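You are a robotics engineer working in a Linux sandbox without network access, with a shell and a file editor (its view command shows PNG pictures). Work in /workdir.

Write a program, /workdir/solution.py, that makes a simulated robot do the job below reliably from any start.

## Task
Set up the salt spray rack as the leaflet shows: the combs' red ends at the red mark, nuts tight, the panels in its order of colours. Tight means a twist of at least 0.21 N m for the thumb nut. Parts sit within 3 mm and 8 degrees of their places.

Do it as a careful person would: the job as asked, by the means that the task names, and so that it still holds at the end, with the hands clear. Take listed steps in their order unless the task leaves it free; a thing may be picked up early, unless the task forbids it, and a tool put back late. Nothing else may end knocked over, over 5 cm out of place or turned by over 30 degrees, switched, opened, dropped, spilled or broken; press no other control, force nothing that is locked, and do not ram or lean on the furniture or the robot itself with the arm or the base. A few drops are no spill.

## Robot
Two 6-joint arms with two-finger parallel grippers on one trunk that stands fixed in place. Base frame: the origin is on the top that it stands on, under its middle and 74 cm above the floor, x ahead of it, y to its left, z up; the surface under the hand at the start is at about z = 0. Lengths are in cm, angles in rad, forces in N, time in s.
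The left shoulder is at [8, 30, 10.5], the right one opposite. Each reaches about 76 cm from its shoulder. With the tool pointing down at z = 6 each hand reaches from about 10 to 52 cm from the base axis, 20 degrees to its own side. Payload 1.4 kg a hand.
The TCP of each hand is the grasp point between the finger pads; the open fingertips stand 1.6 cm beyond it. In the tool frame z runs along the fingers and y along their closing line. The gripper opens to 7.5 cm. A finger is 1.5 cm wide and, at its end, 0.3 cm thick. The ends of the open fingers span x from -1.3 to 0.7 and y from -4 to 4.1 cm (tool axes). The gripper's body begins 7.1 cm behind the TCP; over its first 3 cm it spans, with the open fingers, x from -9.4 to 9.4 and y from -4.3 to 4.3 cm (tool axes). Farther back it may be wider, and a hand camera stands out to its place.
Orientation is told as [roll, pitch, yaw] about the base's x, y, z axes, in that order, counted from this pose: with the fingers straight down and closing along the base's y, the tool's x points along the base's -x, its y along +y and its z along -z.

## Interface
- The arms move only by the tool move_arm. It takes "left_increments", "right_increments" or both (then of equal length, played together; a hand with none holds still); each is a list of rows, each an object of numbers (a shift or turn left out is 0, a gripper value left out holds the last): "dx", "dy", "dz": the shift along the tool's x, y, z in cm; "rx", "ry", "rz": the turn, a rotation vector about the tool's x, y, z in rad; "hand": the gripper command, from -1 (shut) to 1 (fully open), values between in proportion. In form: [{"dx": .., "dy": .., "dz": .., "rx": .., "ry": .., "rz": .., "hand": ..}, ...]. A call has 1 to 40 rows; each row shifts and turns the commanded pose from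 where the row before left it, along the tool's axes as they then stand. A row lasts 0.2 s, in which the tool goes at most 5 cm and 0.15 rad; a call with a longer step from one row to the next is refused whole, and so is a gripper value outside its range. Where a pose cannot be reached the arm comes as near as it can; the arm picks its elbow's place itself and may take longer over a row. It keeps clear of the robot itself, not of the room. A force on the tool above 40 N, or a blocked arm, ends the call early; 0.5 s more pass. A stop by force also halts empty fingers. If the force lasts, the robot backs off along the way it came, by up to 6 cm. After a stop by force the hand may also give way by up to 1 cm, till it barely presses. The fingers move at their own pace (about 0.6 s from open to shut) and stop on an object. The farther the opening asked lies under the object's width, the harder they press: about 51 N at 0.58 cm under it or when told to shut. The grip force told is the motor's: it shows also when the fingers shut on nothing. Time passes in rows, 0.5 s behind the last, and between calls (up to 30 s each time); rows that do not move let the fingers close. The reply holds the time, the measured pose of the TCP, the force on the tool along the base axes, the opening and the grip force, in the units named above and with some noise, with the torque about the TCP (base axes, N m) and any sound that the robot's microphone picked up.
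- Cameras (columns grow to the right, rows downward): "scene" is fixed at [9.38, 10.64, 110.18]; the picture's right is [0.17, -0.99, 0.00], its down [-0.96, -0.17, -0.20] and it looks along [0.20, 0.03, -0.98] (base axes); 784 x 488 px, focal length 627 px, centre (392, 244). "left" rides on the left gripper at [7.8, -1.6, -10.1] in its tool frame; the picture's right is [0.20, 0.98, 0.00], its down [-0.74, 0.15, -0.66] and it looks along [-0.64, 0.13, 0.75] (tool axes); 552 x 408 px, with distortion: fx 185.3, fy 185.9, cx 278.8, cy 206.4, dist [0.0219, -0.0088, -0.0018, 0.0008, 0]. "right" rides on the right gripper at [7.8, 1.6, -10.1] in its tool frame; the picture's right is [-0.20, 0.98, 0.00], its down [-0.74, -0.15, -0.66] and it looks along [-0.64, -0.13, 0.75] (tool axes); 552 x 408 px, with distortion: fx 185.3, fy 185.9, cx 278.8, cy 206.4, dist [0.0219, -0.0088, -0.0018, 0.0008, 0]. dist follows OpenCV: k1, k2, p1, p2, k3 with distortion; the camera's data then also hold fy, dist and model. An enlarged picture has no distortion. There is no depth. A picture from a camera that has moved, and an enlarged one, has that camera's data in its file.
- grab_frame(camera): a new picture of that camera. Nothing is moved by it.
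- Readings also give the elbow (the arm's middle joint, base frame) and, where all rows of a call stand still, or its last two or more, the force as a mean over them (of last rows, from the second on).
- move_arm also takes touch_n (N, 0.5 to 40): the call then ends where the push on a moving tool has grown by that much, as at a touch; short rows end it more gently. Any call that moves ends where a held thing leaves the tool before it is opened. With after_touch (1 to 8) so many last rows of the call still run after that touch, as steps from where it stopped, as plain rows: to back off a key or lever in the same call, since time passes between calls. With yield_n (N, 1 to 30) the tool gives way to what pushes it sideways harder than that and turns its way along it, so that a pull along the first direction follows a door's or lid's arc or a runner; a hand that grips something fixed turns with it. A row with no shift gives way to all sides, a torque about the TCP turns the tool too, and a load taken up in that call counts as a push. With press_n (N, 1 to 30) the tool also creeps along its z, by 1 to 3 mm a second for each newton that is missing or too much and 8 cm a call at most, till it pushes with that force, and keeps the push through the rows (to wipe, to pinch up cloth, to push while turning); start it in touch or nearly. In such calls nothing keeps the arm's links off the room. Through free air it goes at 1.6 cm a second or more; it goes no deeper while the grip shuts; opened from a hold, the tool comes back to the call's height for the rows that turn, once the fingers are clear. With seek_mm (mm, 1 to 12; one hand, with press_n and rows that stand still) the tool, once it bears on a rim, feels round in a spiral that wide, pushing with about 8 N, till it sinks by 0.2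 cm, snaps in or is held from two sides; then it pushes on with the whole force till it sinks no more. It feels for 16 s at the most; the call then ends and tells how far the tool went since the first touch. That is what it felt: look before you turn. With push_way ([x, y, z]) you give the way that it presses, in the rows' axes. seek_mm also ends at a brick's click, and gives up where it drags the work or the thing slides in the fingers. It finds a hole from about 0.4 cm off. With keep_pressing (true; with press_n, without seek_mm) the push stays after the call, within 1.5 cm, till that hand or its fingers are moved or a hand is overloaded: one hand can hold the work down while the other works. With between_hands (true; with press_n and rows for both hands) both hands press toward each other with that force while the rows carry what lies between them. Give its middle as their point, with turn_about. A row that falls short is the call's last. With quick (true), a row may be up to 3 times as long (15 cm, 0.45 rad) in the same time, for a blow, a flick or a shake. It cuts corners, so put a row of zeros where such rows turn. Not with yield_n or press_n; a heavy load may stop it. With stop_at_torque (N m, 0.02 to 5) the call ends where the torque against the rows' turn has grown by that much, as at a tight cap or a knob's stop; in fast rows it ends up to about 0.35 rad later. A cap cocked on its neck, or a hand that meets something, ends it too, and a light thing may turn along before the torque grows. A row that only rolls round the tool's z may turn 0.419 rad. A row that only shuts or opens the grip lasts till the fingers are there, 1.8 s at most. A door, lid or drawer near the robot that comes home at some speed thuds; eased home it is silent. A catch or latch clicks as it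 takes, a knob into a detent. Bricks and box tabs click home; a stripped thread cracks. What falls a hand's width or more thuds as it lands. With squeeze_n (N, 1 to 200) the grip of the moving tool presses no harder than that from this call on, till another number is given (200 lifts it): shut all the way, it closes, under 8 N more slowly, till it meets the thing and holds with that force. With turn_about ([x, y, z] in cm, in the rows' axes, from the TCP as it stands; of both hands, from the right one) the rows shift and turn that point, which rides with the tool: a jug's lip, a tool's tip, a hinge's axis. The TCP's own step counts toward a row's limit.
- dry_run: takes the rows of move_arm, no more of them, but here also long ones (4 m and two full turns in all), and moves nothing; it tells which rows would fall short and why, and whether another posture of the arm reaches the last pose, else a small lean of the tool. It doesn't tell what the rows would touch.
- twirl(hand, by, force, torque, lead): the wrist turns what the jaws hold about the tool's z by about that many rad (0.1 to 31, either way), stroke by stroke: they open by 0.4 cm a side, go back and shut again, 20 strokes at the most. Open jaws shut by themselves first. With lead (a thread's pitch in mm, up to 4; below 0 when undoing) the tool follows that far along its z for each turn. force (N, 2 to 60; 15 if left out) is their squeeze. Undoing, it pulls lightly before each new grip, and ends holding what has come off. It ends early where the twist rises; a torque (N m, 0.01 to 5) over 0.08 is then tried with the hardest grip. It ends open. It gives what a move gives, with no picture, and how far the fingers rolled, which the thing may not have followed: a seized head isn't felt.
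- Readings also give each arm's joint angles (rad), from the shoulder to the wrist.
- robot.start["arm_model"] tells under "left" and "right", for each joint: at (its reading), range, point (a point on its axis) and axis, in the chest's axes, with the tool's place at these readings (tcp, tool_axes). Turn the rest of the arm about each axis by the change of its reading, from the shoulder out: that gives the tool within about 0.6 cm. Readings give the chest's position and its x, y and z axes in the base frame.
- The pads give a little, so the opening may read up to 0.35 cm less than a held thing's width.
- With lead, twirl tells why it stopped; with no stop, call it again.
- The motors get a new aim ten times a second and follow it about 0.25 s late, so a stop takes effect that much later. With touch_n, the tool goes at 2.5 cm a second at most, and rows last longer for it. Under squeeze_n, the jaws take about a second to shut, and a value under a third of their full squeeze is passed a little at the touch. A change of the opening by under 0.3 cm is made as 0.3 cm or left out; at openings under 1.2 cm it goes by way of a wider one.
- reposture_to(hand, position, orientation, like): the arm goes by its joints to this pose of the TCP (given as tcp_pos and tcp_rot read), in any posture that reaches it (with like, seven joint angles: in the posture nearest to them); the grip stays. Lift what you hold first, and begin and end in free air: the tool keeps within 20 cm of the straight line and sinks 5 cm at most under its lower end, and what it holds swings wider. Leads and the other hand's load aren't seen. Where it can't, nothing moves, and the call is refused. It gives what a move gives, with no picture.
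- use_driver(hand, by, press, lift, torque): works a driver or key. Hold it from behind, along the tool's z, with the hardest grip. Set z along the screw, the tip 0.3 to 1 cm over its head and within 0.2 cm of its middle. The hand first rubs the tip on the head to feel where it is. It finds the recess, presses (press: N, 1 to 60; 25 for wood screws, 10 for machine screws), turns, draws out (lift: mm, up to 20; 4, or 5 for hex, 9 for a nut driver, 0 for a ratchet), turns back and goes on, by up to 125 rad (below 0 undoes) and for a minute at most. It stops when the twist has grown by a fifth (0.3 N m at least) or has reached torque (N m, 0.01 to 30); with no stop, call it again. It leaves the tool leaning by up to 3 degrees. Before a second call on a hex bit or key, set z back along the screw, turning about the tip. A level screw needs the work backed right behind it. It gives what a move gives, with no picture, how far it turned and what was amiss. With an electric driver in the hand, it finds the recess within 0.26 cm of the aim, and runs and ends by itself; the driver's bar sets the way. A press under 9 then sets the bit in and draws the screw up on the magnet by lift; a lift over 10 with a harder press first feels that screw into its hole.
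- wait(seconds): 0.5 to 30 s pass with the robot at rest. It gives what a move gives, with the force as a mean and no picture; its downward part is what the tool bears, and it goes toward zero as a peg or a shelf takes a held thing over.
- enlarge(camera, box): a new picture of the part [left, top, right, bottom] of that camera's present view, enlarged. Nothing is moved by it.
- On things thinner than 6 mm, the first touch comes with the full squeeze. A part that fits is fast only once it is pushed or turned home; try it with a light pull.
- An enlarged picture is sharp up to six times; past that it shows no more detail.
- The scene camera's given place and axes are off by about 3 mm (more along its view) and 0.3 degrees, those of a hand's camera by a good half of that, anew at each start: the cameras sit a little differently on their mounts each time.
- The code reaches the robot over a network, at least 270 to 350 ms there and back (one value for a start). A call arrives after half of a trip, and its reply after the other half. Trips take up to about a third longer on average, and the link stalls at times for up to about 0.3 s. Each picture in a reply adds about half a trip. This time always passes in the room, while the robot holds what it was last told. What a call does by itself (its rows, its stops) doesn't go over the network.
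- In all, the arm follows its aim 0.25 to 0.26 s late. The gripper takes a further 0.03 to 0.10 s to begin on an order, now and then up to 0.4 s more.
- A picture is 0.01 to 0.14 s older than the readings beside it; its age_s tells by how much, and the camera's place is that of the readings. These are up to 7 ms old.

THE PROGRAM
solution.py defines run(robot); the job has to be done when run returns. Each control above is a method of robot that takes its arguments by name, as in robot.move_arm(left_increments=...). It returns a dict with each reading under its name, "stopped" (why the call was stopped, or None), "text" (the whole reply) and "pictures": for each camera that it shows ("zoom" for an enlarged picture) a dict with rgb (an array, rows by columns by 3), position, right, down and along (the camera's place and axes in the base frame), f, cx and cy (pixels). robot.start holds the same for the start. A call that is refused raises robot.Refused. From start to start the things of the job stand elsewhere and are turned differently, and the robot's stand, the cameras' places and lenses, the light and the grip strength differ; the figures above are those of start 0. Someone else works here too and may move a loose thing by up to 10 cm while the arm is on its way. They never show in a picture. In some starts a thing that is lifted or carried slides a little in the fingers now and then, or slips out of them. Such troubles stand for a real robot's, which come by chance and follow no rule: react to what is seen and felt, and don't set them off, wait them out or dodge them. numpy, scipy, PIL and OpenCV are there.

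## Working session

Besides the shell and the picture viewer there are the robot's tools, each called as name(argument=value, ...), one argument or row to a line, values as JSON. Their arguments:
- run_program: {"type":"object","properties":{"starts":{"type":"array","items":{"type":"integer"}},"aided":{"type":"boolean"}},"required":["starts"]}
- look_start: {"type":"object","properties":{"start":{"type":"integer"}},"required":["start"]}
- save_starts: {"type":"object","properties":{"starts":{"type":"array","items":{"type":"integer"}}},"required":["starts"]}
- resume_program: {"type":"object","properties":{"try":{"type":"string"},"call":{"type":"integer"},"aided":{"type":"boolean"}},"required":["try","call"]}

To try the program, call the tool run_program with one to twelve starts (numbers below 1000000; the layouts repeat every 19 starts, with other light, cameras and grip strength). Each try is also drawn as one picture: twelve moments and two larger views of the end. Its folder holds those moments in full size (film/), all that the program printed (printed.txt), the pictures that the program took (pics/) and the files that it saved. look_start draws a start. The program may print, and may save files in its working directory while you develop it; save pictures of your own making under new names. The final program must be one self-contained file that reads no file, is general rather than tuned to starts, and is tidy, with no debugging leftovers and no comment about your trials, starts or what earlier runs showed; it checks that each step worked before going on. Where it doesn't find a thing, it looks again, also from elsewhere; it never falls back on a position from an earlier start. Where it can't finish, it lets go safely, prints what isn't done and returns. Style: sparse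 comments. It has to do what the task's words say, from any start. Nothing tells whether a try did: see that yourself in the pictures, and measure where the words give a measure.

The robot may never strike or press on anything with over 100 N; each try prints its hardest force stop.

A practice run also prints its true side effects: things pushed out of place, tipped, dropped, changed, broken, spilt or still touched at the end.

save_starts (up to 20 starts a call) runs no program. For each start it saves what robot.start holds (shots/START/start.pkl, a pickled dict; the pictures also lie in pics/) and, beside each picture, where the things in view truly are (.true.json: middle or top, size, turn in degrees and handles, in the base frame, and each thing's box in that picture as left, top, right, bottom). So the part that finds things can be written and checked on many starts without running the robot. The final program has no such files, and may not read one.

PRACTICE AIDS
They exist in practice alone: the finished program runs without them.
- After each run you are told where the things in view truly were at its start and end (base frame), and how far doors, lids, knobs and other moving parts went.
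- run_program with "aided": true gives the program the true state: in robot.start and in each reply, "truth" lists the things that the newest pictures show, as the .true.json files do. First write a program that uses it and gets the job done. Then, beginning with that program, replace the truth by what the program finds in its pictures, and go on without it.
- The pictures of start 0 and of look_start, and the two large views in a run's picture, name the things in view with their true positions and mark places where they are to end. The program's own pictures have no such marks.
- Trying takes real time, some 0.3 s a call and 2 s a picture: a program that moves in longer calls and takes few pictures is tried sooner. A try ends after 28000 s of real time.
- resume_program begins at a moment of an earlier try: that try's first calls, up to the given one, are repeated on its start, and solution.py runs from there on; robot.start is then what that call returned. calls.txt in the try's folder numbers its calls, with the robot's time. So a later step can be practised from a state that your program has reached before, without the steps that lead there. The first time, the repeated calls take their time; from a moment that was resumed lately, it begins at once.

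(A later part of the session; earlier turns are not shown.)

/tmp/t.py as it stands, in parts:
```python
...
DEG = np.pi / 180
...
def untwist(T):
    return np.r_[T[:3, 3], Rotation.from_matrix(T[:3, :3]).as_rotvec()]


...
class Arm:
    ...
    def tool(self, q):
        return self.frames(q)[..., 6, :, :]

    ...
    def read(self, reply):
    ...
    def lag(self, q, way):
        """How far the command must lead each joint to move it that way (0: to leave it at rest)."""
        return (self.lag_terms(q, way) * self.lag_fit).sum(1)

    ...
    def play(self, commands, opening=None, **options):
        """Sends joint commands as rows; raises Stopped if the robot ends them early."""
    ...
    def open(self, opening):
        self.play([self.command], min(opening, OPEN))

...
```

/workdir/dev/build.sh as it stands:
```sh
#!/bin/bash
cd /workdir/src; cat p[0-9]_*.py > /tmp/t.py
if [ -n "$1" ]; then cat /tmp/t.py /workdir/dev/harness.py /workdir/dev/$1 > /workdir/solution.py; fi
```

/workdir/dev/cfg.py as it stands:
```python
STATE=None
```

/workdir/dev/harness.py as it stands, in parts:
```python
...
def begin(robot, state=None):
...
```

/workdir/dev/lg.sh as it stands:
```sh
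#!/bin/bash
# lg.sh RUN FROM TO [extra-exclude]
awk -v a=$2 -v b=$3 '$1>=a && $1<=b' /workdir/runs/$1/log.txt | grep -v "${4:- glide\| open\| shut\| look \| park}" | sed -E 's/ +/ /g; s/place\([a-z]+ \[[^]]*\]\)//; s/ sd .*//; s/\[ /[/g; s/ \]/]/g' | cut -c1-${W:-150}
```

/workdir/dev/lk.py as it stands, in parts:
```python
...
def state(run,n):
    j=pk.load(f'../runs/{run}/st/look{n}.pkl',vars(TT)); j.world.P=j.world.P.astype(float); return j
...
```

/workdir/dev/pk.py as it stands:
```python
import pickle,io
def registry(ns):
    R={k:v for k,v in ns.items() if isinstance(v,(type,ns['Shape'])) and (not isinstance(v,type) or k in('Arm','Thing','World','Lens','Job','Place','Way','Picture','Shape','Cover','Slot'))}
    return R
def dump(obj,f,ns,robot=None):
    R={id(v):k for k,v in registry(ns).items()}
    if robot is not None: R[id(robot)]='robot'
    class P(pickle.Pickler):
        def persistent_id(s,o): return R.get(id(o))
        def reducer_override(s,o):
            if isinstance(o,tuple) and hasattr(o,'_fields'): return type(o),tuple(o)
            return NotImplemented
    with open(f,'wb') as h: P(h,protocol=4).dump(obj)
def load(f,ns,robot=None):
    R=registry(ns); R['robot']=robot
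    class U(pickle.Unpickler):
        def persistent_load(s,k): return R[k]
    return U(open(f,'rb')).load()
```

View /workdir/view/s.png

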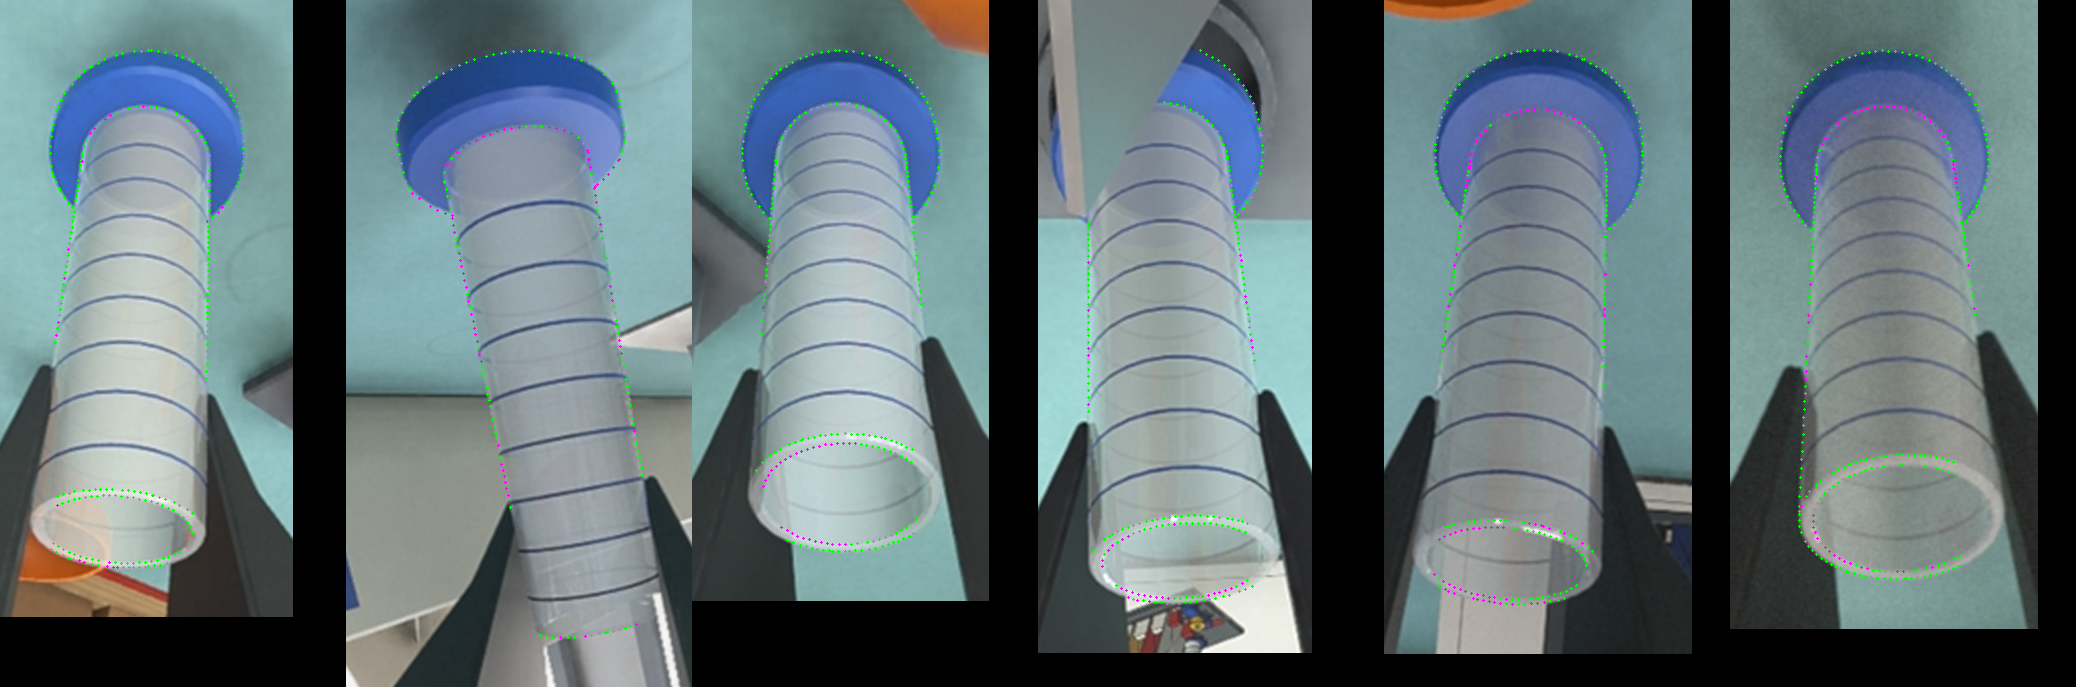

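```bash
cd /workdir/dev; cat > ins.py <<'E'
import sys,re,glob
for d in sorted(glob.glob(f'../runs/{sys.argv[1]}*/')):
    out=[];cur=None
    for l in open(d+'log.txt'):
        m=re.match(r'\s*(\d+)\s+(\d+)s\s+(\S+)\s*(.*)',l)
        if not m: continue
        n,t,k,rest=int(m[1]),int(m[2]),m[3],m[4]
        if k=='insert*': cur=[re.sub(r'(\d+).*','',rest)[:3]+('P' if 'panel' in rest else ''),n,t,[],'']; out.append(cur)
        elif k=='enter' and 'TROUBLE' not in rest: cur[3].append(0)
        elif k=='touch': cur[3][-1]+=1
        elif k=='insert' and 'TROUBLE' in rest: cur[4]='!'
        elif k=='tighten*': cur=['T',n,t,[0],'']; out.append(cur)
        elif k=='stroke': cur[3][0]+=1
        elif k=='tighten' and 'TROUBLE' in rest: cur[4]='!'
        elif k in('set_down*','hand_over*'): out.append([k[:4],n,t,[],''])
        elif k=='pick' and 'TROUBLE' in rest: out.append(['pick',n,t,[],'!'])
    print(d.split('/')[-2],' '.join(f"{c[0]}{'+'.join(map(str,c[3]))}{c[4]}"+(f'@{c[1]}' if c[4] or len(c[3])>1 or (c[3] and c[3][0]>4 and c[0]!='T') else '') for c in out),'|',n,t)
E
python ins.py 037
```

```text
037_start24 com1 com1 bar1 bar1 nut1 T18 nut1 T10 greP1 blaP1 bluP1 golP1 silP1 redP1 redP1 cyl4 cyl1 fun1 fun1+1@1490 | 1545 2223
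037_start26 com1 com1+1+5!@92 com2+1+1!@275 com3+1@372 bar1 bar1 set_ bar2 nut1+1+1!@624 nut1+1+1!@680 nut1 T10 nut1 T19 greP1 blaP1 blaP1 golP1 silP1 redP1 redP1 bluP3 bluP1 cyl2 cyl1 cyl7@2191 fun1 pick!@2317 pick!@2318 pick!@2319 pick!@2320 set_ fun1 | 2397 3488
037_start36 com12!@42 com1 com1 bar1 bar1 nut1 T17 nut1 T10 greP1 blaP1 bluP1 golP1 redP1 pick!@1437 silP1 cyl8@1489 pick!@1570 pick!@1575 set_ cyl2 | 1776 2368
```

```bash
cd /workdir/dev; W=150 ./lg.sh 037_start26 92 200 'settle|look |travel|park|glide' | cut -c1-130 | head -70
```

```text
 92 138s plan comb8 [2.71 way(0.0 left f31 t0 o0.0) [[0. 0. 0.]]]
 92 138s insert* comb8  [0. 0. 0.]
 92 138s bring left comb8  [0. 0. 0.]
 92 138s park right
 94 147s travel left [15.63 -20.21 7.8] [-78. 42. -32. -37. -3. -12.]
 95 147s found funnel3 [27.51 -47.02 0.14]
 95 147s look left {leaflet0:True base1:True funnel3:False cylinder5:False comb7:True comb8:True}
 96 147s look left zoom {base1:True comb7:True comb8:True}
 97 147s look left zoom {base1:True comb7:True comb8:True}
 97 147s = watch True [-0.34 -0.22 3.33] [-0.68 2.5 -0.6]
 99 153s glide left [15.87 -20.41 3.99] [-78. 41. -22. -47. -3. -11.]
 99 153s enter left comb8  .
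 100 153s look left zoom {base1:True comb7:True comb8:True}
 101 153s look left zoom {base1:True comb8:True}
 101 153s = watch True [0.02 0.05 -0.01] [0.08 0.27 0.28]
 109 167s settle 9.08
 110 167s look left zoom {base1:True comb7:True comb8:True}
 111 167s look left zoom {base1:True comb8:True}
 111 167s = watch True [-0.02 0.06 0.01] [0.43 0.27 0.11]
 119 181s settle 9.16
 120 181s look left zoom {base1:True comb7:True comb8:True}
 121 181s look left zoom {base1:True comb8:True}
 121 181s = watch True [-0.02 0.03 0.02] [0.51 0.25 0.05]
 129 195s settle 8.14
 130 195s look left zoom {base1:True comb7:True comb8:True}
 131 195s look left zoom {base1:True comb8:True}
 131 195s = watch True [-0.09 0.02 0.13] [0.37 0.41 0.07]
 139 209s settle 6.01
 140 210s touch -0.24 [0.05 -0.12 0.24] [0.46 -0.05 -0.13] aim [0. 0.] [-0.01 -0.04]
 140 210s push_home left comb8  .
 141 211s glide left [15.95 -20.59 4.05] [-78. 41. -22. -48. -3. -11.]
 142 211s look left zoom {base1:True comb7:True comb8:True}
 143 211s look left zoom {base1:True comb8:True}
 143 211s = watch True [0.35 0.02 0.25] [0.59 -0.75 -0.06]
 144 215s glide left [15.85 -20.7 4.11] [-79. 41. -22. -48. -3. -11.]
 145 215s look left zoom {base1:True comb7:True comb8:True}
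 146 215s look left zoom {base1:True comb8:True}
 146 215s = watch True [0.37 0.02 0.25] [0.59 -0.74 -0.04]
 146 215s draw_out left comb8  0.50
 148 219s glide left [15.9 -20.62 4.67] [-79. 41. -23. -47. -3. -11.]
 148 219s enter left comb8  .
 149 219s look left zoom {base1:True comb7:True comb8:True}
 150 219s look left zoom {base1:True comb7:True comb8:True}
 150 219s = watch True [0.22 -0.02 0.65] [0.45 -0.28 -0.13]
 158 233s settle 6.23
 159 235s touch -0.25 [-0.11 0.02 0.19] [0.4 0.2 -0.01] aim [0. 0.] [-0.13 -0.03]
 159 235s push_home left comb8  .
 160 236s glide left [16. -20.32 4.02] [-78. 41. -22. -48. -3. -11.]
 161 236s look left zoom {base1:True comb7:True comb8:True}
 162 236s look left zoom {base1:True comb8:True}
 162 236s = watch True [0.03 0.03 0.18] [0.45 -0.44 0.05]
 163 240s glide left [16. -20.37 4.06] [-78. 41. -22. -48. -3. -11.]
 164 240s look left zoom {base1:True comb7:True comb8:True}
 165 240s look left zoom {base1:True comb8:True}
 165 240s = watch True [0.04 0.03 0.17] [0.45 -0.46 0.03]
 165 240s draw_out left comb8  0.50
 167 243s glide left [15.86 -20.28 4.52] [-78. 41. -23. -46. -3. -11.]
 167 243s enter left comb8  .
 168 243s look left zoom {base1:True comb7:True comb8:True}
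 169 243s look left zoom {base1:True comb8:True}
 169 243s = watch True [-0.14 -0.01 0.47] [0.34 0.09 0.05]
 177 257s settle 3.86
 178 257s look left zoom {base1:True comb7:True comb8:True}
 179 257s look left zoom {base1:True comb8:True}
 179 257s = watch True [-0.06 -0.04 0.55] [0.25 -0.11 -0.04]
 187 271s settle 1.90
 188 271s look left zoom {base1:True comb7:True comb8:True}
 189 271s look left zoom {base1:True comb7:True comb8:True}
 189 271s = watch True [0.13 -0.02 0.75] [0.31 -0.43 -0.14]
 197 285s settle 2.27
```

```bash
cd /workdir/dev; W=150 ./lg.sh 037_start26 624 682 'settle|look |travel|park' | cut -c1-130 | head -50;  W=150 ./lg.sh 037_start36 42 100 'settle|look |travel|park|glide' | cut -c1-130 | head -30
```

```text
 624 861s plan nut10 [0.02 way(0.0 right f12 t0 o0.0) [[0. 0. 0.]]]
 624 861s insert* nut10  [0. 0. 0.]
 624 861s bring right nut10  [0. 0. 0.]
 624 861s park left
 626 869s travel right [18.2 -10.43 11.03] [62. -2. 19. -21. 2. 15.]
 627 869s look right {leaflet0:True base1:True comb7:True comb8:True nut10:True bar11:True black panel18:True}
 628 869s look right zoom {base1:True comb7:True comb8:True bar11:True nut10:True}
 628 869s = watch True [0.07 -0.52 4.65] [-0.08 -0.27 -0.]
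 630 874s glide right [18.27 -10.58 7.68] [61. -1. 26. -28. 2. 16.]
 630 874s enter right nut10  .
 631 874s look right zoom {base1:True comb7:True comb8:True bar11:True nut10:True}
 631 874s = watch True [0.19 -0.18 1.23] [0.03 0.14 0.]
 634 880s settle 0.90
 635 880s look right zoom {base1:True comb7:True comb8:True bar11:True nut10:True}
 635 880s = watch True [0.01 -0.05 1.16] [0.37 0.63 0.]
 637 884s settle 0.42
 639 886s touch -0.23 [0.02 -0.04 0.56] [-0.25 -0.55 0.] aim [0. 0.] [-0.02 0.]
 639 886s push_home right nut10  .
 641 888s glide right [18.38 -10.39 6.94] [61. -1. 27. -30. 2. 16.]
 642 888s look right zoom {base1:True comb7:True comb8:True bar11:True nut10:True}
 642 888s = watch True [0.08 -0.06 0.6] [0.24 0.57 -0.]
 643 891s glide right [18.33 -10.4 6.9] [61. -1. 27. -31. 2. 16.]
 644 891s look right zoom {base1:True comb7:True comb8:True bar11:True nut10:True}
 644 891s = watch True [0.07 -0.06 0.59] [0.26 0.83 -0.]
 644 891s draw_out right nut10  0.50
 646 894s glide right [18.32 -10.65 7.48] [61. -2. 26. -29. 2. 16.]
 646 894s enter right nut10  .
 647 894s look right zoom {base1:True comb7:True comb8:True bar11:True nut10:True}
 647 894s = watch True [0.28 -0.17 1.] [0.06 0.51 0.]
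 651 901s settle 0.71
 652 901s look right zoom {base1:True comb7:True comb8:True bar11:True nut10:True}
 652 901s = watch True [-0.02 -0.08 1.13] [0.55 0.97 0.]
 654 904s settle 0.54
 656 906s touch -0.25 [0.11 -0.06 0.55] [-0.04 -0.41 0.] aim [0. 0.] [0.02 -0.]
 656 906s push_home right nut10  .
 657 908s glide right [18.4 -10.48 6.91] [61. -0. 27. -30. 2. 16.]
 658 908s look right zoom {base1:True comb7:True comb8:True bar11:True nut10:True}
 658 908s = watch True [0.16 -0.08 0.62] [0.32 -0.16 -0.]
 659 911s glide right [18.35 -10.5 6.94] [61. -1. 27. -30. 2. 16.]
 660 911s look right zoom {base1:True comb7:True comb8:True bar11:True nut10:True}
 660 911s = watch True [0.18 -0.1 0.63] [0.31 0.2 0.]
 660 911s draw_out right nut10  0.50
 662 914s glide right [18.22 -10.77 7.41] [62. -1. 27. -29. 2. 16.]
 662 914s enter right nut10  .
 663 914s look right zoom {base1:True comb7:True comb8:True bar11:True nut10:True}
 663 914s = watch True [0.42 -0.23 0.95] [0.3 -0.02 -0.]
 666 920s settle 0.90
 667 920s look right zoom {base1:True comb7:True comb8:True bar11:True nut10:True}
 667 920s = watch True [-0.02 -0.04 1.11] [0.71 1.31 0.]
 669 924s settle 0.39
 42 62s plan comb7 [1.03 way(0.0 left f61 t0 o0.0) [[0. 0. 0.]]]
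 42 62s insert* comb7  [0. 0. 0.]
 42 62s bring left comb7  [0. 0. 0.]
 42 62s park right
 44 69s travel left [24. 25.83 8.52] [-20. -18. 37. -23. -8. -63.]
 45 69s look left {leaflet0:True base1:True comb7:True comb8:True bar11:True bar12:True}
 46 69s look left zoom {base1:True comb7:True}
 47 69s look left zoom {base1:True comb7:True}
 47 69s = watch True [-0.14 -0.2 4.58] [-0.61 0.47 0.1]
 49 74s glide left [24.07 25.78 4.96] [-20. -16. 44. -32. -8. -63.]
 49 74s enter left comb7  .
 50 74s look left zoom {base1:True comb7:True}
 51 74s look left zoom {base1:True}
 51 74s = watch True [-0.1 0.31 0.94] [6.41 0.76 0.17]
 60 87s settle 0.59
 61 87s look left zoom {base1:True comb7:True}
 62 87s look left zoom {base1:True comb7:True}
 62 87s = watch True [0.23 0.27 1.04] [2.17 -1.18 0.23]
 67 96s settle 0.92
 69 97s touch 0.03 [0.11 -0.09 0.43] [-0.38 0.38 -0.11] aim [0. 0.] [0.05 -0.03]
 70 97s look left zoom {base1:True comb7:True}
 71 97s look left zoom {base1:True}
 71 97s = watch True [0.24 -0.04 0.47] [-0.49 0.22 -0.22]
 71 97s seen [0.22 -0.04]
 76 105s settle 0.83
 78 107s touch -0.00 [-0.17 0.02 0.37] [-0.29 0.48 -0.22] aim [-0.17 0.01] [-0.2 0.02]
 79 107s look left zoom {base1:True comb7:True}
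 80 107s look left zoom {base1:True}
 80 107s = watch True [-0.03 0.1 0.4] [-0.33 0.39 -0.24]
 80 107s seen [-0.11 0.1]
```

```bash
cd /workdir/dev; export OMP_NUM_THREADS=1 OPENBLAS_NUM_THREADS=1; cat > qs.py <<'E'
from lk import *
run=sys.argv[1]; side=int(sys.argv[2])
for n in sys.argv[3:]:
    a=state(run,int(n)).arms[side]
    print(n,'q',a.q/DEG,'cmd-q',(a.command-a.q)/DEG,'lag0',a.lag(a.q,0)/DEG,'fric',(a.lag(a.q,1)-a.lag(a.q,0))/DEG,'boost',(a.boost/DEG).ravel().round(1),'F',a.force,a.synced)
E
python qs.py 037_start26 0 96 100 110 120 130 142 149 168 178 188; W=150 ./lg.sh 037_start26 682 790 'settle|look |travel|park|glide|enter|push_home|draw_out' | cut -c1-130 | head -50
```

```text
96 q [-78.2   42.2  -31.91 -36.9   -3.36 -11.58] cmd-q [ 0.49  0.53  1.52 -2.02 -0.87  0.69] lag0 [-0.06  0.33  0.1  -0.34 -0.07 -0.04] fric [0.32 0.68 0.8  0.97 1.   0.76] boost [ 0.2  0.7  0.   0.1 -0.  -0.   0.   0.   0.  -0.2 -0.   0.1] F [-1.   0.7  2.7] True
100 q [-78.29  41.49 -22.43 -47.21  -2.83 -10.92] cmd-q [ 0.05 -0.23  1.11 -1.42  0.61  0.61] lag0 [-0.06  0.33  0.16 -0.38 -0.07 -0.04] fric [0.32 0.68 0.81 1.   1.   0.76] boost [ 0.2  0.7  0.   0.1 -0.  -0.   0.   0.   0.  -0.2 -0.   0.1] F [  3.4 -10.7   5.6] True
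110 q [-78.43  41.35 -22.25 -47.32  -2.7  -11.23] cmd-q [-0.02 -0.56  0.09 -0.37 -0.05 -0.02] lag0 [-0.06  0.33  0.16 -0.38 -0.07 -0.04] fric [0.32 0.68 0.81 1.   1.   0.76] boost [ 0.2  0.9  0.   0.1 -0.   0.1  0.2  0.   0.  -0.2  0.1  0.1] F [-0.4  0.8 -1.8] True
120 q [-78.57  41.25 -22.09 -47.4   -2.69 -11.29] cmd-q [-0.01 -0.52  0.05 -0.4  -0.1  -0.04] lag0 [-0.06  0.33  0.16 -0.38 -0.07 -0.04] fric [0.32 0.68 0.81 1.   1.   0.76] boost [ 0.3  0.9  0.   0.6  0.1  0.   0.2  0.   0.  -0.  -0.   0.1] F [ 2.5 -6.5  0. ] True
130 q [-78.41  41.23 -22.38 -46.92  -2.87 -11.29] cmd-q [-0.08 -0.21 -0.29 -0.29 -0.35  0.01] lag0 [-0.06  0.33  0.16 -0.38 -0.07 -0.04] fric [0.32 0.68 0.81 1.   1.   0.76] boost [ 0.4  0.9  0.5  0.6  0.9  0.7  0.2  0.   0.   0.4 -0.  -0. ] F [-0.3 -1.2  0.3] True
142 q [-78.42  41.13 -21.79 -48.35  -3.04 -11.2 ] cmd-q [ 0.12  1.39  1.12 -1.44 -1.3   0.58] lag0 [-0.06  0.33  0.16 -0.39 -0.07 -0.04] fric [0.32 0.68 0.81 1.01 1.   0.76] boost [ 0.2  0.9  0.9 -0.1  0.8  0.6  0.3  0.   0.   0.9 -0.3 -0.2] F [ 1.8 -1.2  7.2] True
149 q [-78.53  41.14 -23.05 -46.9   -3.01 -11.22] cmd-q [-0.07 -0.15 -1.09  0.63 -0.1  -0.02] lag0 [-0.06  0.33  0.16 -0.39 -0.07 -0.04] fric [0.32 0.68 0.81 1.   1.   0.76] boost [ 0.2  0.9  0.9 -0.1  0.8  0.6  0.3  0.   0.   0.9 -0.3 -0.2] F [-1.5  4.7 -3.9] True
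168 q [-78.38  40.96 -22.62 -46.46  -2.91 -11.2 ] cmd-q [ 0.02 -0.29 -1.31  0.81 -0.18 -0.11] lag0 [-0.06  0.33  0.16 -0.38 -0.07 -0.04] fric [0.32 0.68 0.81 1.   1.   0.76] boost [ 0.2  0.9  0.9 -0.2  0.4  0.3  0.4  0.   0.   0.5 -0.3  0. ] F [-0.9  5.1 -3.5] True
178 q [-78.47  40.93 -22.67 -46.53  -3.08 -11.3 ] cmd-q [ 0.    0.28 -0.35 -0.34 -0.05  0.03] lag0 [-0.06  0.33  0.16 -0.38 -0.07 -0.04] fric [0.32 0.68 0.81 1.   1.   0.76] boost [ 0.1  0.9  0.9 -0.2  0.2  0.2  0.8  0.   0.   0.3 -0.3  0.1] F [ 1.7 -2.1  0.5] True
188 q [-78.47  40.98 -23.05 -46.48  -3.05 -11.32] cmd-q [-0.11  0.14  0.19 -0.5   0.05  0.01] lag0 [-0.06  0.33  0.16 -0.38 -0.07 -0.04] fric [0.32 0.68 0.81 1.   1.   0.76] boost [ 0.1  0.9  0.9  0.3  0.   0.3  0.7  0.   0.   0.2 -0.3  0.1] F [ 0.   1.8 -1.1] True
 682 939s travel right [18.44 -10.42 10.95] [61. -1. 18. -20. 2. 16.]
 683 939s look right {leaflet0:True base1:True comb7:True comb8:True nut10:True bar11:True black panel18:True}
 684 939s look right zoom {base1:True comb7:True comb8:True bar11:True nut10:True}
 684 939s = watch True [0.1 -0.08 4.54] [-0.17 -0.24 0.]
 686 943s glide right [18.36 -10.46 7.57] [61. -0. 25. -28. 2. 16.]
 686 943s enter right nut10  .
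 687 943s look right zoom {base1:True comb7:True comb8:True bar11:True nut10:True}
 687 943s = watch True [0.13 -0.1 1.17] [-0.08 0.01 -0.]
 689 947s settle 0.69
 690 947s look right zoom {base1:True comb7:True comb8:True bar11:True nut10:True}
 690 947s = watch True [0.01 -0.06 1.15] [0.18 0.28 0.]
 691 950s settle 0.62
 693 952s touch -0.24 [0.02 -0.05 0.54] [-0.59 -0.96 0.] aim [0. 0.] [-0.03 0.01]
 693 952s push_home right nut10  .
 695 954s glide right [18.37 -10.39 6.93] [62. -0. 26. -30. 2. 16.]
 696 954s look right zoom {base1:True comb7:True comb8:True bar11:True nut10:True}
 696 954s = watch True [0.09 -0.09 0.61] [0.33 0.65 -0.]
 697 957s glide right [18.33 -10.44 6.87] [62. -0. 27. -30. 2. 16.]
 698 957s look right zoom {base1:True comb7:True comb8:True bar11:True nut10:True}
 698 957s = watch True [0.11 -0.1 0.62] [0.26 0.45 -0.]
 698 957s draw_out right nut10  0.50
 700 960s glide right [18.29 -10.67 7.48] [62. -1. 26. -28. 2. 16.]
 700 960s enter right nut10  .
 701 960s look right zoom {base1:True comb7:True comb8:True bar11:True nut10:True}
 701 960s = watch True [0.31 -0.2 1.08] [0.15 0.16 -0.]
 703 964s settle 0.45
 704 964s look right zoom {base1:True comb7:True comb8:True bar11:True nut10:True}
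 704 964s = watch True [-0.01 -0.06 1.13] [0.57 1.1 0.]
 705 966s settle 0.82
 707 968s touch -0.24 [0.05 -0.09 0.56] [-0.2 -0.13 -0.] aim [0. 0.] [-0.01 -0.03]
 707 968s push_home right nut10  .
 708 970s glide right [18.32 -10.38 6.86] [62. 0. 26. -29. 2. 16.]
 709 970s look right zoom {base1:True comb7:True comb8:True bar11:True nut10:True}
 709 970s = watch True [0.11 -0.11 0.63] [0.19 -0.01 0.]
 710 973s glide right [18.32 -10.4 6.94] [62. 0. 26. -30. 2. 15.]
 711 973s look right zoom {base1:True comb7:True comb8:True bar11:True nut10:True}
 711 973s = watch True [0.13 -0.12 0.66] [0.13 0.13 -0.]
 711 973s draw_out right nut10  0.50
 713 976s glide right [18.37 -10.51 7.54] [62. 0. 25. -28. 2. 15.]
 713 976s enter right nut10  .
 714 976s look right zoom {base1:True comb7:True comb8:True bar11:True nut10:True}
 714 976s = watch True [0.15 -0.13 1.1] [0.13 -0.03 0.]
 715 978s settle 0.48
 716 978s look right zoom {base1:True comb7:True comb8:True bar11:True nut10:True}
 716 978s = watch True [0.02 -0.05 1.05] [0.31 0.31 0.]
 717 981s settle 0.73
 719 983s touch -0.22 [0.06 -0.05 0.57] [-0.31 -0.69 0.] aim [0. 0.] [-0.02 0.03]
 719 983s push_home right nut10  .
 721 985s glide right [18.38 -10.37 6.9] [62. 0. 26. -29. 2. 16.]
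 722 985s look right zoom {base1:True comb7:True comb8:True bar11:True nut10:True}
```

```bash
cd /workdir/dev; export OMP_NUM_THREADS=1 OPENBLAS_NUM_THREADS=1; python lk.py 037_start26 100 101 644 644r
```

```text
(no output)
```

View /workdir/view/s.png

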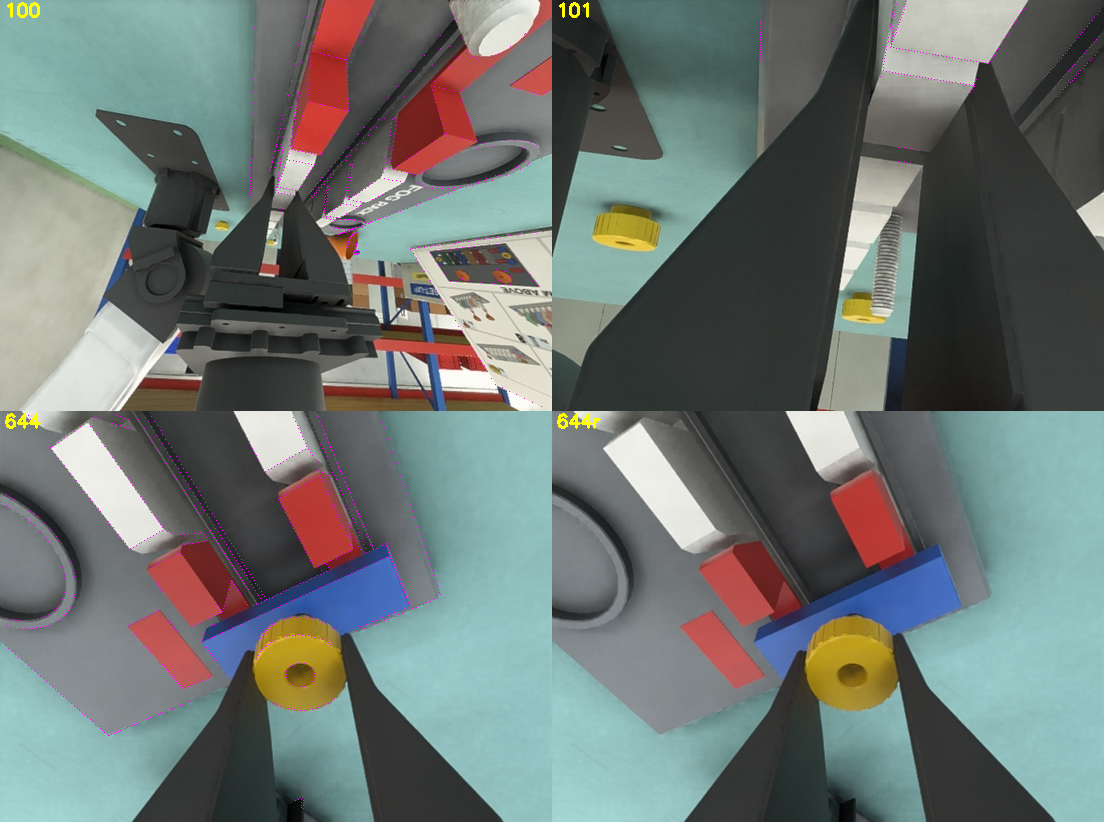

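```bash
cd /workdir/dev; export OMP_NUM_THREADS=1 OPENBLAS_NUM_THREADS=1; W=150 ./lg.sh 037_start36 80 215 'look |travel|park|glide' | cut -c1-130 | grep -v "settle 0\." | head -60
cat > e26.py <<'E'
exec(open('/workdir/dev/cfg.py').read())
def run(robot):
    job = begin(robot, STATE); arm = job.arms[0]
    for lead in (-0.5, -1.0, -1.5, -2.0, -2.5):
        q = arm.command.copy(); q[1] = arm.q[1] + lead * DEG
        d = untwist(inv(arm.tool(arm.command)) @ arm.tool(q)); rows = [dict(zip(("dx", "dy", "dz", "rx", "ry", "rz"), map(float, d)))]
        print(job.robot.dry_run(left_increments=rows)['text'][:200])
        arm.play([q]); print(lead, arm.q / DEG, (arm.command - arm.q) / DEG, arm.force)
    print(job.robot.last['text'][:600])
E
echo "STATE='/workdir/runs/037_start26/st/look101.pkl'" > cfg.py; ./build.sh e26.py
```

```text
 80 107s look left zoom {base1:True}
 80 107s = watch True [-0.03 0.1 0.4] [-0.33 0.39 -0.24]
 80 107s seen [-0.11 0.1]
 87 116s touch 0.01 [-0.19 -0.03 0.36] [-0.27 0.57 -0.05] aim [-0.11 -0.04] [-0.12 -0.01]
 88 116s look left zoom {base1:True comb7:True}
 89 116s look left zoom {base1:True}
 89 116s = watch True [-0.04 0.03 0.41] [-0.32 0.4 -0.07]
 89 116s seen [-0.12 0.03]
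 96 125s touch -0.05 [-0.19 -0.02 0.35] [-0.3 0.38 -0.04] aim [-0.14 -0.01] [-0.14 -0.02]
 97 125s look left zoom {base1:True comb7:True}
 98 125s look left zoom {base1:True}
 98 125s = watch True [-0.04 0.04 0.41] [-0.32 0.33 -0.14]
 98 125s seen [-0.11 0.04]
 101 128s look left zoom {base1:True comb7:True}
 102 128s look left zoom {base1:True}
 102 128s = watch True [0.04 0.24 0.9] [1.72 -0.65 -0.1]
 107 136s touch 0.02 [-0.07 -0.09 0.36] [-0.25 0.59 -0.03] aim [0.02 -0.08] [0.02 -0.08]
 108 136s look left zoom {base1:True comb7:True}
 109 136s look left zoom {base1:True}
 109 136s = watch True [-0. 0.01 0.41] [-0.26 0.45 0.21]
 109 136s seen [-0.08 0.]
 119 150s settle 1.41
 121 152s touch 0.06 [0.02 -0.11 0.36] [-0.15 0.77 -0.04] aim [0.13 -0.04] [0.1 -0.04]
 122 152s look left zoom {base1:True comb7:True}
 123 152s look left zoom {base1:True}
 123 152s = watch True [0.08 -0.01 0.41] [-0.15 0.57 0.2]
 123 152s seen [0.01 -0.02]
 131 162s touch 0.07 [-0.05 0.08 0.34] [-0.25 0.87 -0.05] aim [0.1 0.06] [0.11 0.06]
 132 162s look left zoom {base1:True comb7:True}
 133 162s look left zoom {base1:True}
 133 162s = watch True [0.06 0.17 0.39] [-0.22 0.59 0.09]
 133 162s seen [-0.03 0.16]
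 141 173s touch 0.02 [-0.15 -0.06 0.35] [-0.17 0.62 0.12] aim [-0.01 -0.11] [-0.02 -0.11]
 142 173s look left zoom {base1:True comb7:True}
 143 173s look left zoom {base1:True}
 143 173s = watch True [-0.02 0.01 0.41] [-0.25 0.49 0.2]
 143 173s seen [-0.1 0.]
 146 176s look left zoom {base1:True comb7:True}
 147 176s look left zoom {base1:True}
 147 176s = watch True [0.01 0.11 0.94] [1.82 -0.52 0.24]
 152 183s look left zoom {base1:True comb7:True}
 153 183s look left zoom {base1:True comb7:True}
 153 183s = watch True [0.39 0.13 1.] [2.14 -0.94 0.2]
 157 189s touch 0.07 [-0.03 -0.09 0.36] [-0.01 0.79 -0.12] aim [0.23 -0.1] [0.19 -0.08]
 158 189s look left zoom {base1:True comb7:True}
 159 189s look left zoom {base1:True}
 159 189s = watch True [0.08 -0.02 0.42] [0. 0.56 -0.08]
 159 189s seen [0.01 -0.03]
 165 197s touch 0.07 [0.17 -0.15 0.41] [0.11 0.6 -0.09] aim [0.34 -0.18] [0.33 -0.18]
 166 197s look left zoom {base1:True comb7:True}
 167 197s look left zoom {base1:True}
 167 197s = watch True [0.27 -0.06 0.46] [0.16 0.39 -0.01]
 167 197s seen [0.24 -0.06]
 172 203s touch 0.10 [0.12 -0.09 0.41] [-0.16 0.73 -0.06] aim [0.18 -0.15] [0.21 -0.13]
 173 203s look left zoom {base1:True comb7:True}
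 174 203s look left zoom {base1:True}
 174 203s = watch True [0.24 -0.02 0.46] [-0.14 0.43 -0.04]
 174 203s seen [0.2 -0.02]
 181 211s touch -0.06 [-0.18 -0.13 0.36] [-0.76 0.29 -0.08] aim [-0.11 -0.25] [-0.15 -0.25]
 182 211s look left zoom {base1:True comb7:True}
```

resume_program(
  try="037_start26",
  call=100,
)

```text
start 26: the program ran to its end; ended at 162 s after 10 calls; force stops 0; side effects: fog comb0 is still touched; picture: runs/038_start26/film.png
truly, at the start (base frame, cm): rack base middle [22.1, -24.6, 2.5], turned -92.0 degrees; slotted comb middle [42.4, 6.2, 1.6], turned -109.0 degrees; clamp bar middle [44.8, -66.7, 0.5], turned -70.0 degrees; slotted comb middle [46.5, -32.7, 1.6], turned -91.0 degrees; clamp bar middle [11.1, -60.9, 0.5], turned -67.0 degrees; silver test panel middle [28.3, 5.5, 5.6], turned -79.0 degrees; red test panel middle [26.1, 17.3, 5.6], turned -79.0 degrees; gold test panel middle [29.7, -2.3, 5.6], turned -79.0 degrees; blue test panel middle [26.8, 13.4, 5.6], turned -79.0 degrees; black test panel middle [28.9, 1.9, 5.6], turned -79.0 degrees; green test panel middle [27.5, 9.5, 5.6], turned -79.0 degrees; fog cylinder middle [34.5, -47.8, 5.0], turned -109.0 degrees; fog funnel middle [39.3, -35.4, 3.9], turned -97.0 degrees; fog cylinder middle [31.2, -74.1, 5.0], turned -176.0 degrees; fog funnel middle [41.0, -71.7, 1.6], turned -55.0 degrees; thumb nut middle [6.8, -48.8, 0.8], turned 27.0 degrees
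truly, at the end (base frame, cm): rack base middle [22.1, -24.6, 2.5], turned -92.0 degrees; slotted comb middle [16.2, -24.4, 3.0], turned -92.0 degrees; clamp bar middle [44.8, -66.7, 0.5], turned -70.0 degrees; slotted comb middle [20.5, -24.6, 3.0], turned -92.0 degrees; clamp bar middle [11.1, -60.9, 0.5], turned -67.0 degrees; silver test panel middle [28.3, 5.5, 5.6], turned -79.0 degrees; red test panel middle [26.1, 17.3, 5.6], turned -79.0 degrees; gold test panel middle [29.7, -2.3, 5.6], turned -79.0 degrees; blue test panel middle [26.8, 13.4, 5.6], turned -79.0 degrees; black test panel middle [28.9, 1.9, 5.6], turned -79.0 degrees; green test panel middle [27.5, 9.5, 5.6], turned -79.0 degrees; fog cylinder middle [34.5, -47.8, 5.0], turned -109.0 degrees; fog funnel middle [30.3, -44.2, 1.7], turned -70.0 degrees; fog cylinder middle [31.2, -74.1, 5.0], turned -176.0 degrees; fog funnel middle [41.0, -71.7, 1.6], turned -55.0 degrees; thumb nut middle [6.8, -48.8, 0.8], turned 27.0 degrees
every row is in reach
-0.5 [-78.3   41.45 -22.29 -47.35  -2.78 -10.91] [ 0.06 -0.33  0.98 -1.27  0.56  0.59] [ 2.6 -9.3  3.6]
every row is in reach
-1.0 [-78.24  41.43 -22.31 -47.34  -2.84 -10.88] [ 0.01 -0.99  1.   -1.29  0.62  0.56] [ 1.6 -6.3  1.5]
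every row is in reach
-1.5 [-78.29  41.4  -22.29 -47.36  -2.78 -10.91] [ 0.06 -1.47  0.98 -1.27  0.56  0.6 ] [ 1.9 -7.5 -0.1]
every row is in reach
-2.0 [-78.33  41.28 -22.11 -47.49  -2.79 -10.88] [ 0.1  -1.88  0.8  -1.14  0.57  0.57] [  2.8 -12.9   2.4]
every row is in reach
-2.5 [-78.32  41.26 -22.12 -47.48  -2.79 -10.89] [ 0.09 -2.48  0.8  -1.15  0.57  0.57] [  2.3 -11.4   1. ]
t: 161.4
left_tcp_pos: [16.57, -21.05, 4.76]
left_tcp_rot: [0.054, -0.494, -1.583]
left_force: [2.3, -11.4, 1.0]
left_ft_torque: [0.11, 0.01, -0.14]
left_width: 1.15
left_grip_force: 52.6
left_joint angles: [1.367, 0.721, 0.0, 1.185, 0.742, 1.522, -0.19]
left_elbow: [9.89, 11.01, 30.28]
right_tcp_pos: [23.68, -30.22, 24.92]
right_tcp_rot: [-0.005, -0.503, -0.01]
right_force: [1.0, 0.5, -1.9]
right_ft_torque: [0.04, -0.08, 0.1]
right_width: 4.05
right_grip_force: 0.1
right_joint angles: [-0.005, -0.503, 0.0, 1.703, 1.44, 1.58, 0.003]
right_elbow: [-4.7, -29.91, 33.6]
left joints allow a turn ab
```

```bash
cd /workdir; ls; wc -l src/*; cat dev/cfg.py; cat dev/build.sh; cat dev/e11.py; cat dev/harness.py
```

```text
dev
pics
runs
shots
solution.py
src
start0
view
worlds
    96 src/p0_geom.py
   245 src/p1_arm.py
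   303 src/p2_shapes.py
   284 src/p3_vision.py
   340 src/p4_world.py
   154 src/p5_plan.py
   295 src/p6_grips.py
   671 src/p7_job.py
  2388 total
STATE='/workdir/runs/037_start26/st/look101.pkl'
#!/bin/bash
cd /workdir/src; cat p[0-9]_*.py > /tmp/t.py
if [ -n "$1" ]; then cat /tmp/t.py /workdir/dev/harness.py /workdir/dev/$1 > /workdir/solution.py; fi
STATE = None; LIMIT = 8
try: exec(open('/workdir/dev/cfg.py').read())
except FileNotFoundError: pass
def run(robot):
    job = begin(robot, STATE)
    n = [0]; rec = Job.recover
    def recover(self):
        n[0] += 1
        if n[0] > LIMIT: raise SystemExit
        rec(self)
    Job.recover = recover
    try:
        try: job.work()
        except Trouble as e: print('giving up', e, _R.n)
        job.stand_down()
    except SystemExit: print('exit', _R.n)
    print('missing', list(map(str, job.missing())), _R.n)
    save(f'st/job{_R.n}.pkl')

# ======== development harness ========
import sys as _sys, time as _time, traceback as _tb, functools as _ft, os as _os, pickle as _pickle
_sys.path.insert(0, '/workdir/dev')
import pk as _pk
np.set_printoptions(precision=2, suppress=True, linewidth=200)
_LOG = open('log.txt', 'a', buffering=1); _os.makedirs('st', exist_ok=True)
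class _Proxy:
    def __init__(s, robot, n=0): s._r, s.n, s.t, s.start, s.Refused, s.job, s.truth, s.last = robot, n, robot.start.get('t', 0), robot.start, robot.Refused, None, None, None
    def __getattr__(s, name):
        f = getattr(s._r, name)
        def call(**k):
            if name in ('grab_frame', 'enlarge') and s.job is not None and DUMP_LOOKS:
                w = s.job.world; P = w.P; w.P = P.astype(np.float32); _pk.dump(s.job, f'st/look{s.n+1}.pkl', globals(), s); w.P = P
            s.n += 1
            try: r = f(**k)
            except s.Refused as e: log('REFUSED', name, e); raise
            s.t = r.get('t', s.t); s.last = r
            if r.get('truth'): s.truth = r['truth']
            if name == 'dry_run' and 'short' in r['text']: log('DRY', r['text'][:160])
            if name == 'reposture_to': log('resync', k['hand'])
            if r.get('stopped'): log('STOPPED', name, r['stopped'])
            for line in r['text'].split('\n'):
                if 'sound' in line or 'heard' in line or 'microphone' in line: log('SOUND', line[:200])
            return r
        return call
_R = None; _DEPTH = [0]; DUMP_LOOKS = True
def _s(x):
    if isinstance(x, Thing): return f'{x}{_R.job.world.things.index(x)}' if x.shape else x.name
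    if isinstance(x, Arm): return x.name
    if isinstance(x, Way): return f'way({x.cost:.1f} {x.arm.name} f{x.family} t{x.twin} o{x.opening:.1f})'
    if isinstance(x, (Place, Slot)): return f'place({x.parent} {x.pose[:3,3]})'
    if isinstance(x, Shape): return x.name
    if isinstance(x, dict): return '{' + ' '.join(f'{_s(k)}:{_s(v)}' for k, v in x.items() if v is not None) + '}'
    if isinstance(x, np.ndarray): return str(x) if x.size < 7 else (str(x[:3, 3]) if x.shape == (4, 4) else '.')
    if isinstance(x, (list, tuple)): return '[' + ' '.join(map(_s, x[:6])) + ']'
    if isinstance(x, float): return f'{x:.2f}'
    return '.' if callable(x) or isinstance(x, Picture) else str(x)
def log(*a): print(f'{_R.n:4d} {_R.t:5.0f}s', ' ' * _DEPTH[0], *map(_s, a), file=_LOG)
def trace(cls, names, before=True, after=None, save=False):
    for name in names.split():
        def wrap(f, name=name):
            @_ft.wraps(f)
            def g(self, *a, **k):
                if save: _pk.dump(_R.job, f'st/job{_R.n}.pkl', globals(), _R)
                if before: log(name + ('*' if save else ''), *a)
                _DEPTH[0] += before
                try: r = f(self, *a, **k)
                except Trouble as e: _DEPTH[0] -= before; log(name, 'TROUBLE', e); raise
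                _DEPTH[0] -= before
                if after: after(name, self, a, r)
                return r
            return g
        if hasattr(cls, name): setattr(cls, name, wrap(getattr(cls, name)))
def _off(name, job, a, r):
    arm, thing, place = a[:3]
    if thing.known:
        d = untwist(job.offset(thing, place)); M, H = job.world.relative(thing, place.parent); sd = np.sqrt(np.abs(np.diag(H @ job.world.P @ H.T)))
        log(' =', name, r, d[:3], d[3:] / DEG, 'sd', sd[:3], sd[3:] / DEG)
trace(Job, 'deliver survey colour_order inspect', save=True)
trace(Job, 'pick insert set_down hand_over screw tighten', save=True)
trace(Job, 'grasp check_hold let_go enter push_home draw_out bring leave recover look_at park line_up find_again seek_fallen')
trace(Job, 'watch', False, _off)
trace(Job, 'look', False, lambda n, j, a, r: log('look', a[0], 'zoom' if len(a) > 1 and a[1] is not None else '', r))
trace(Job, 'travel glide', False, lambda n, j, a, r: log(n, a[0], a[0].true_tool(), (a[0].q / DEG).round()))
def _h(n, j, a, r):
    d = untwist(j.offset(a[0], a[1])); f = _sys._getframe(2)
    if f.f_code.co_name == 'enter': log(' touch %.2f' % (r.max() - a[1].depth), d[:3], d[3:] / DEG, 'aim', f.f_locals['aim'], f.f_locals['aimed'])
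trace(Job, 'heights', False, _h)
trace(Job, 'touching', False, lambda n, j, a, r: log(' seen', r))
trace(Job, 'twist_on', False, lambda n, j, a, r: log('stroke', a[2], r))
trace(Arm, 'settle', False, lambda n, arm, a, r: log(n, r))
trace(Arm, 'shut open', False, lambda n, arm, a, r: log(n, a[0], '->', arm.width))
trace(World, 'search', False, lambda n, w, a, r: r and log('found', a[1], a[1].pose))
trace(Planner, 'plan', False, lambda n, p, a, r: log('plan', p.thing, r))
def begin(robot, state=None):
    global _R
    _R = _Proxy(robot)
    if state:
        _R.n = int(state.split('/')[-1].replace('job', '').replace('look', '').split('.')[0]) - ('/look' in state); _R.job = _pk.load(state, globals(), _R)
        _R.job.world.P = _R.job.world.P.astype(float)
        for o, d in [(t, dict(home=(None, None))) for t in _R.job.world.things] + [(_R.job, dict(turning=None)), (_R.job.world, dict(passing=False))] + [(a, dict(synced=True, barred=[], angles=robot.start[a.name + '_joint angles'])) for a in _R.job.arms]:
            for k, v in d.items(): o.__dict__.setdefault(k, v)
    else: _R.job = Job(_R)
    return _R.job
def save(name): _pk.dump(_R.job, name, globals(), _R)
```

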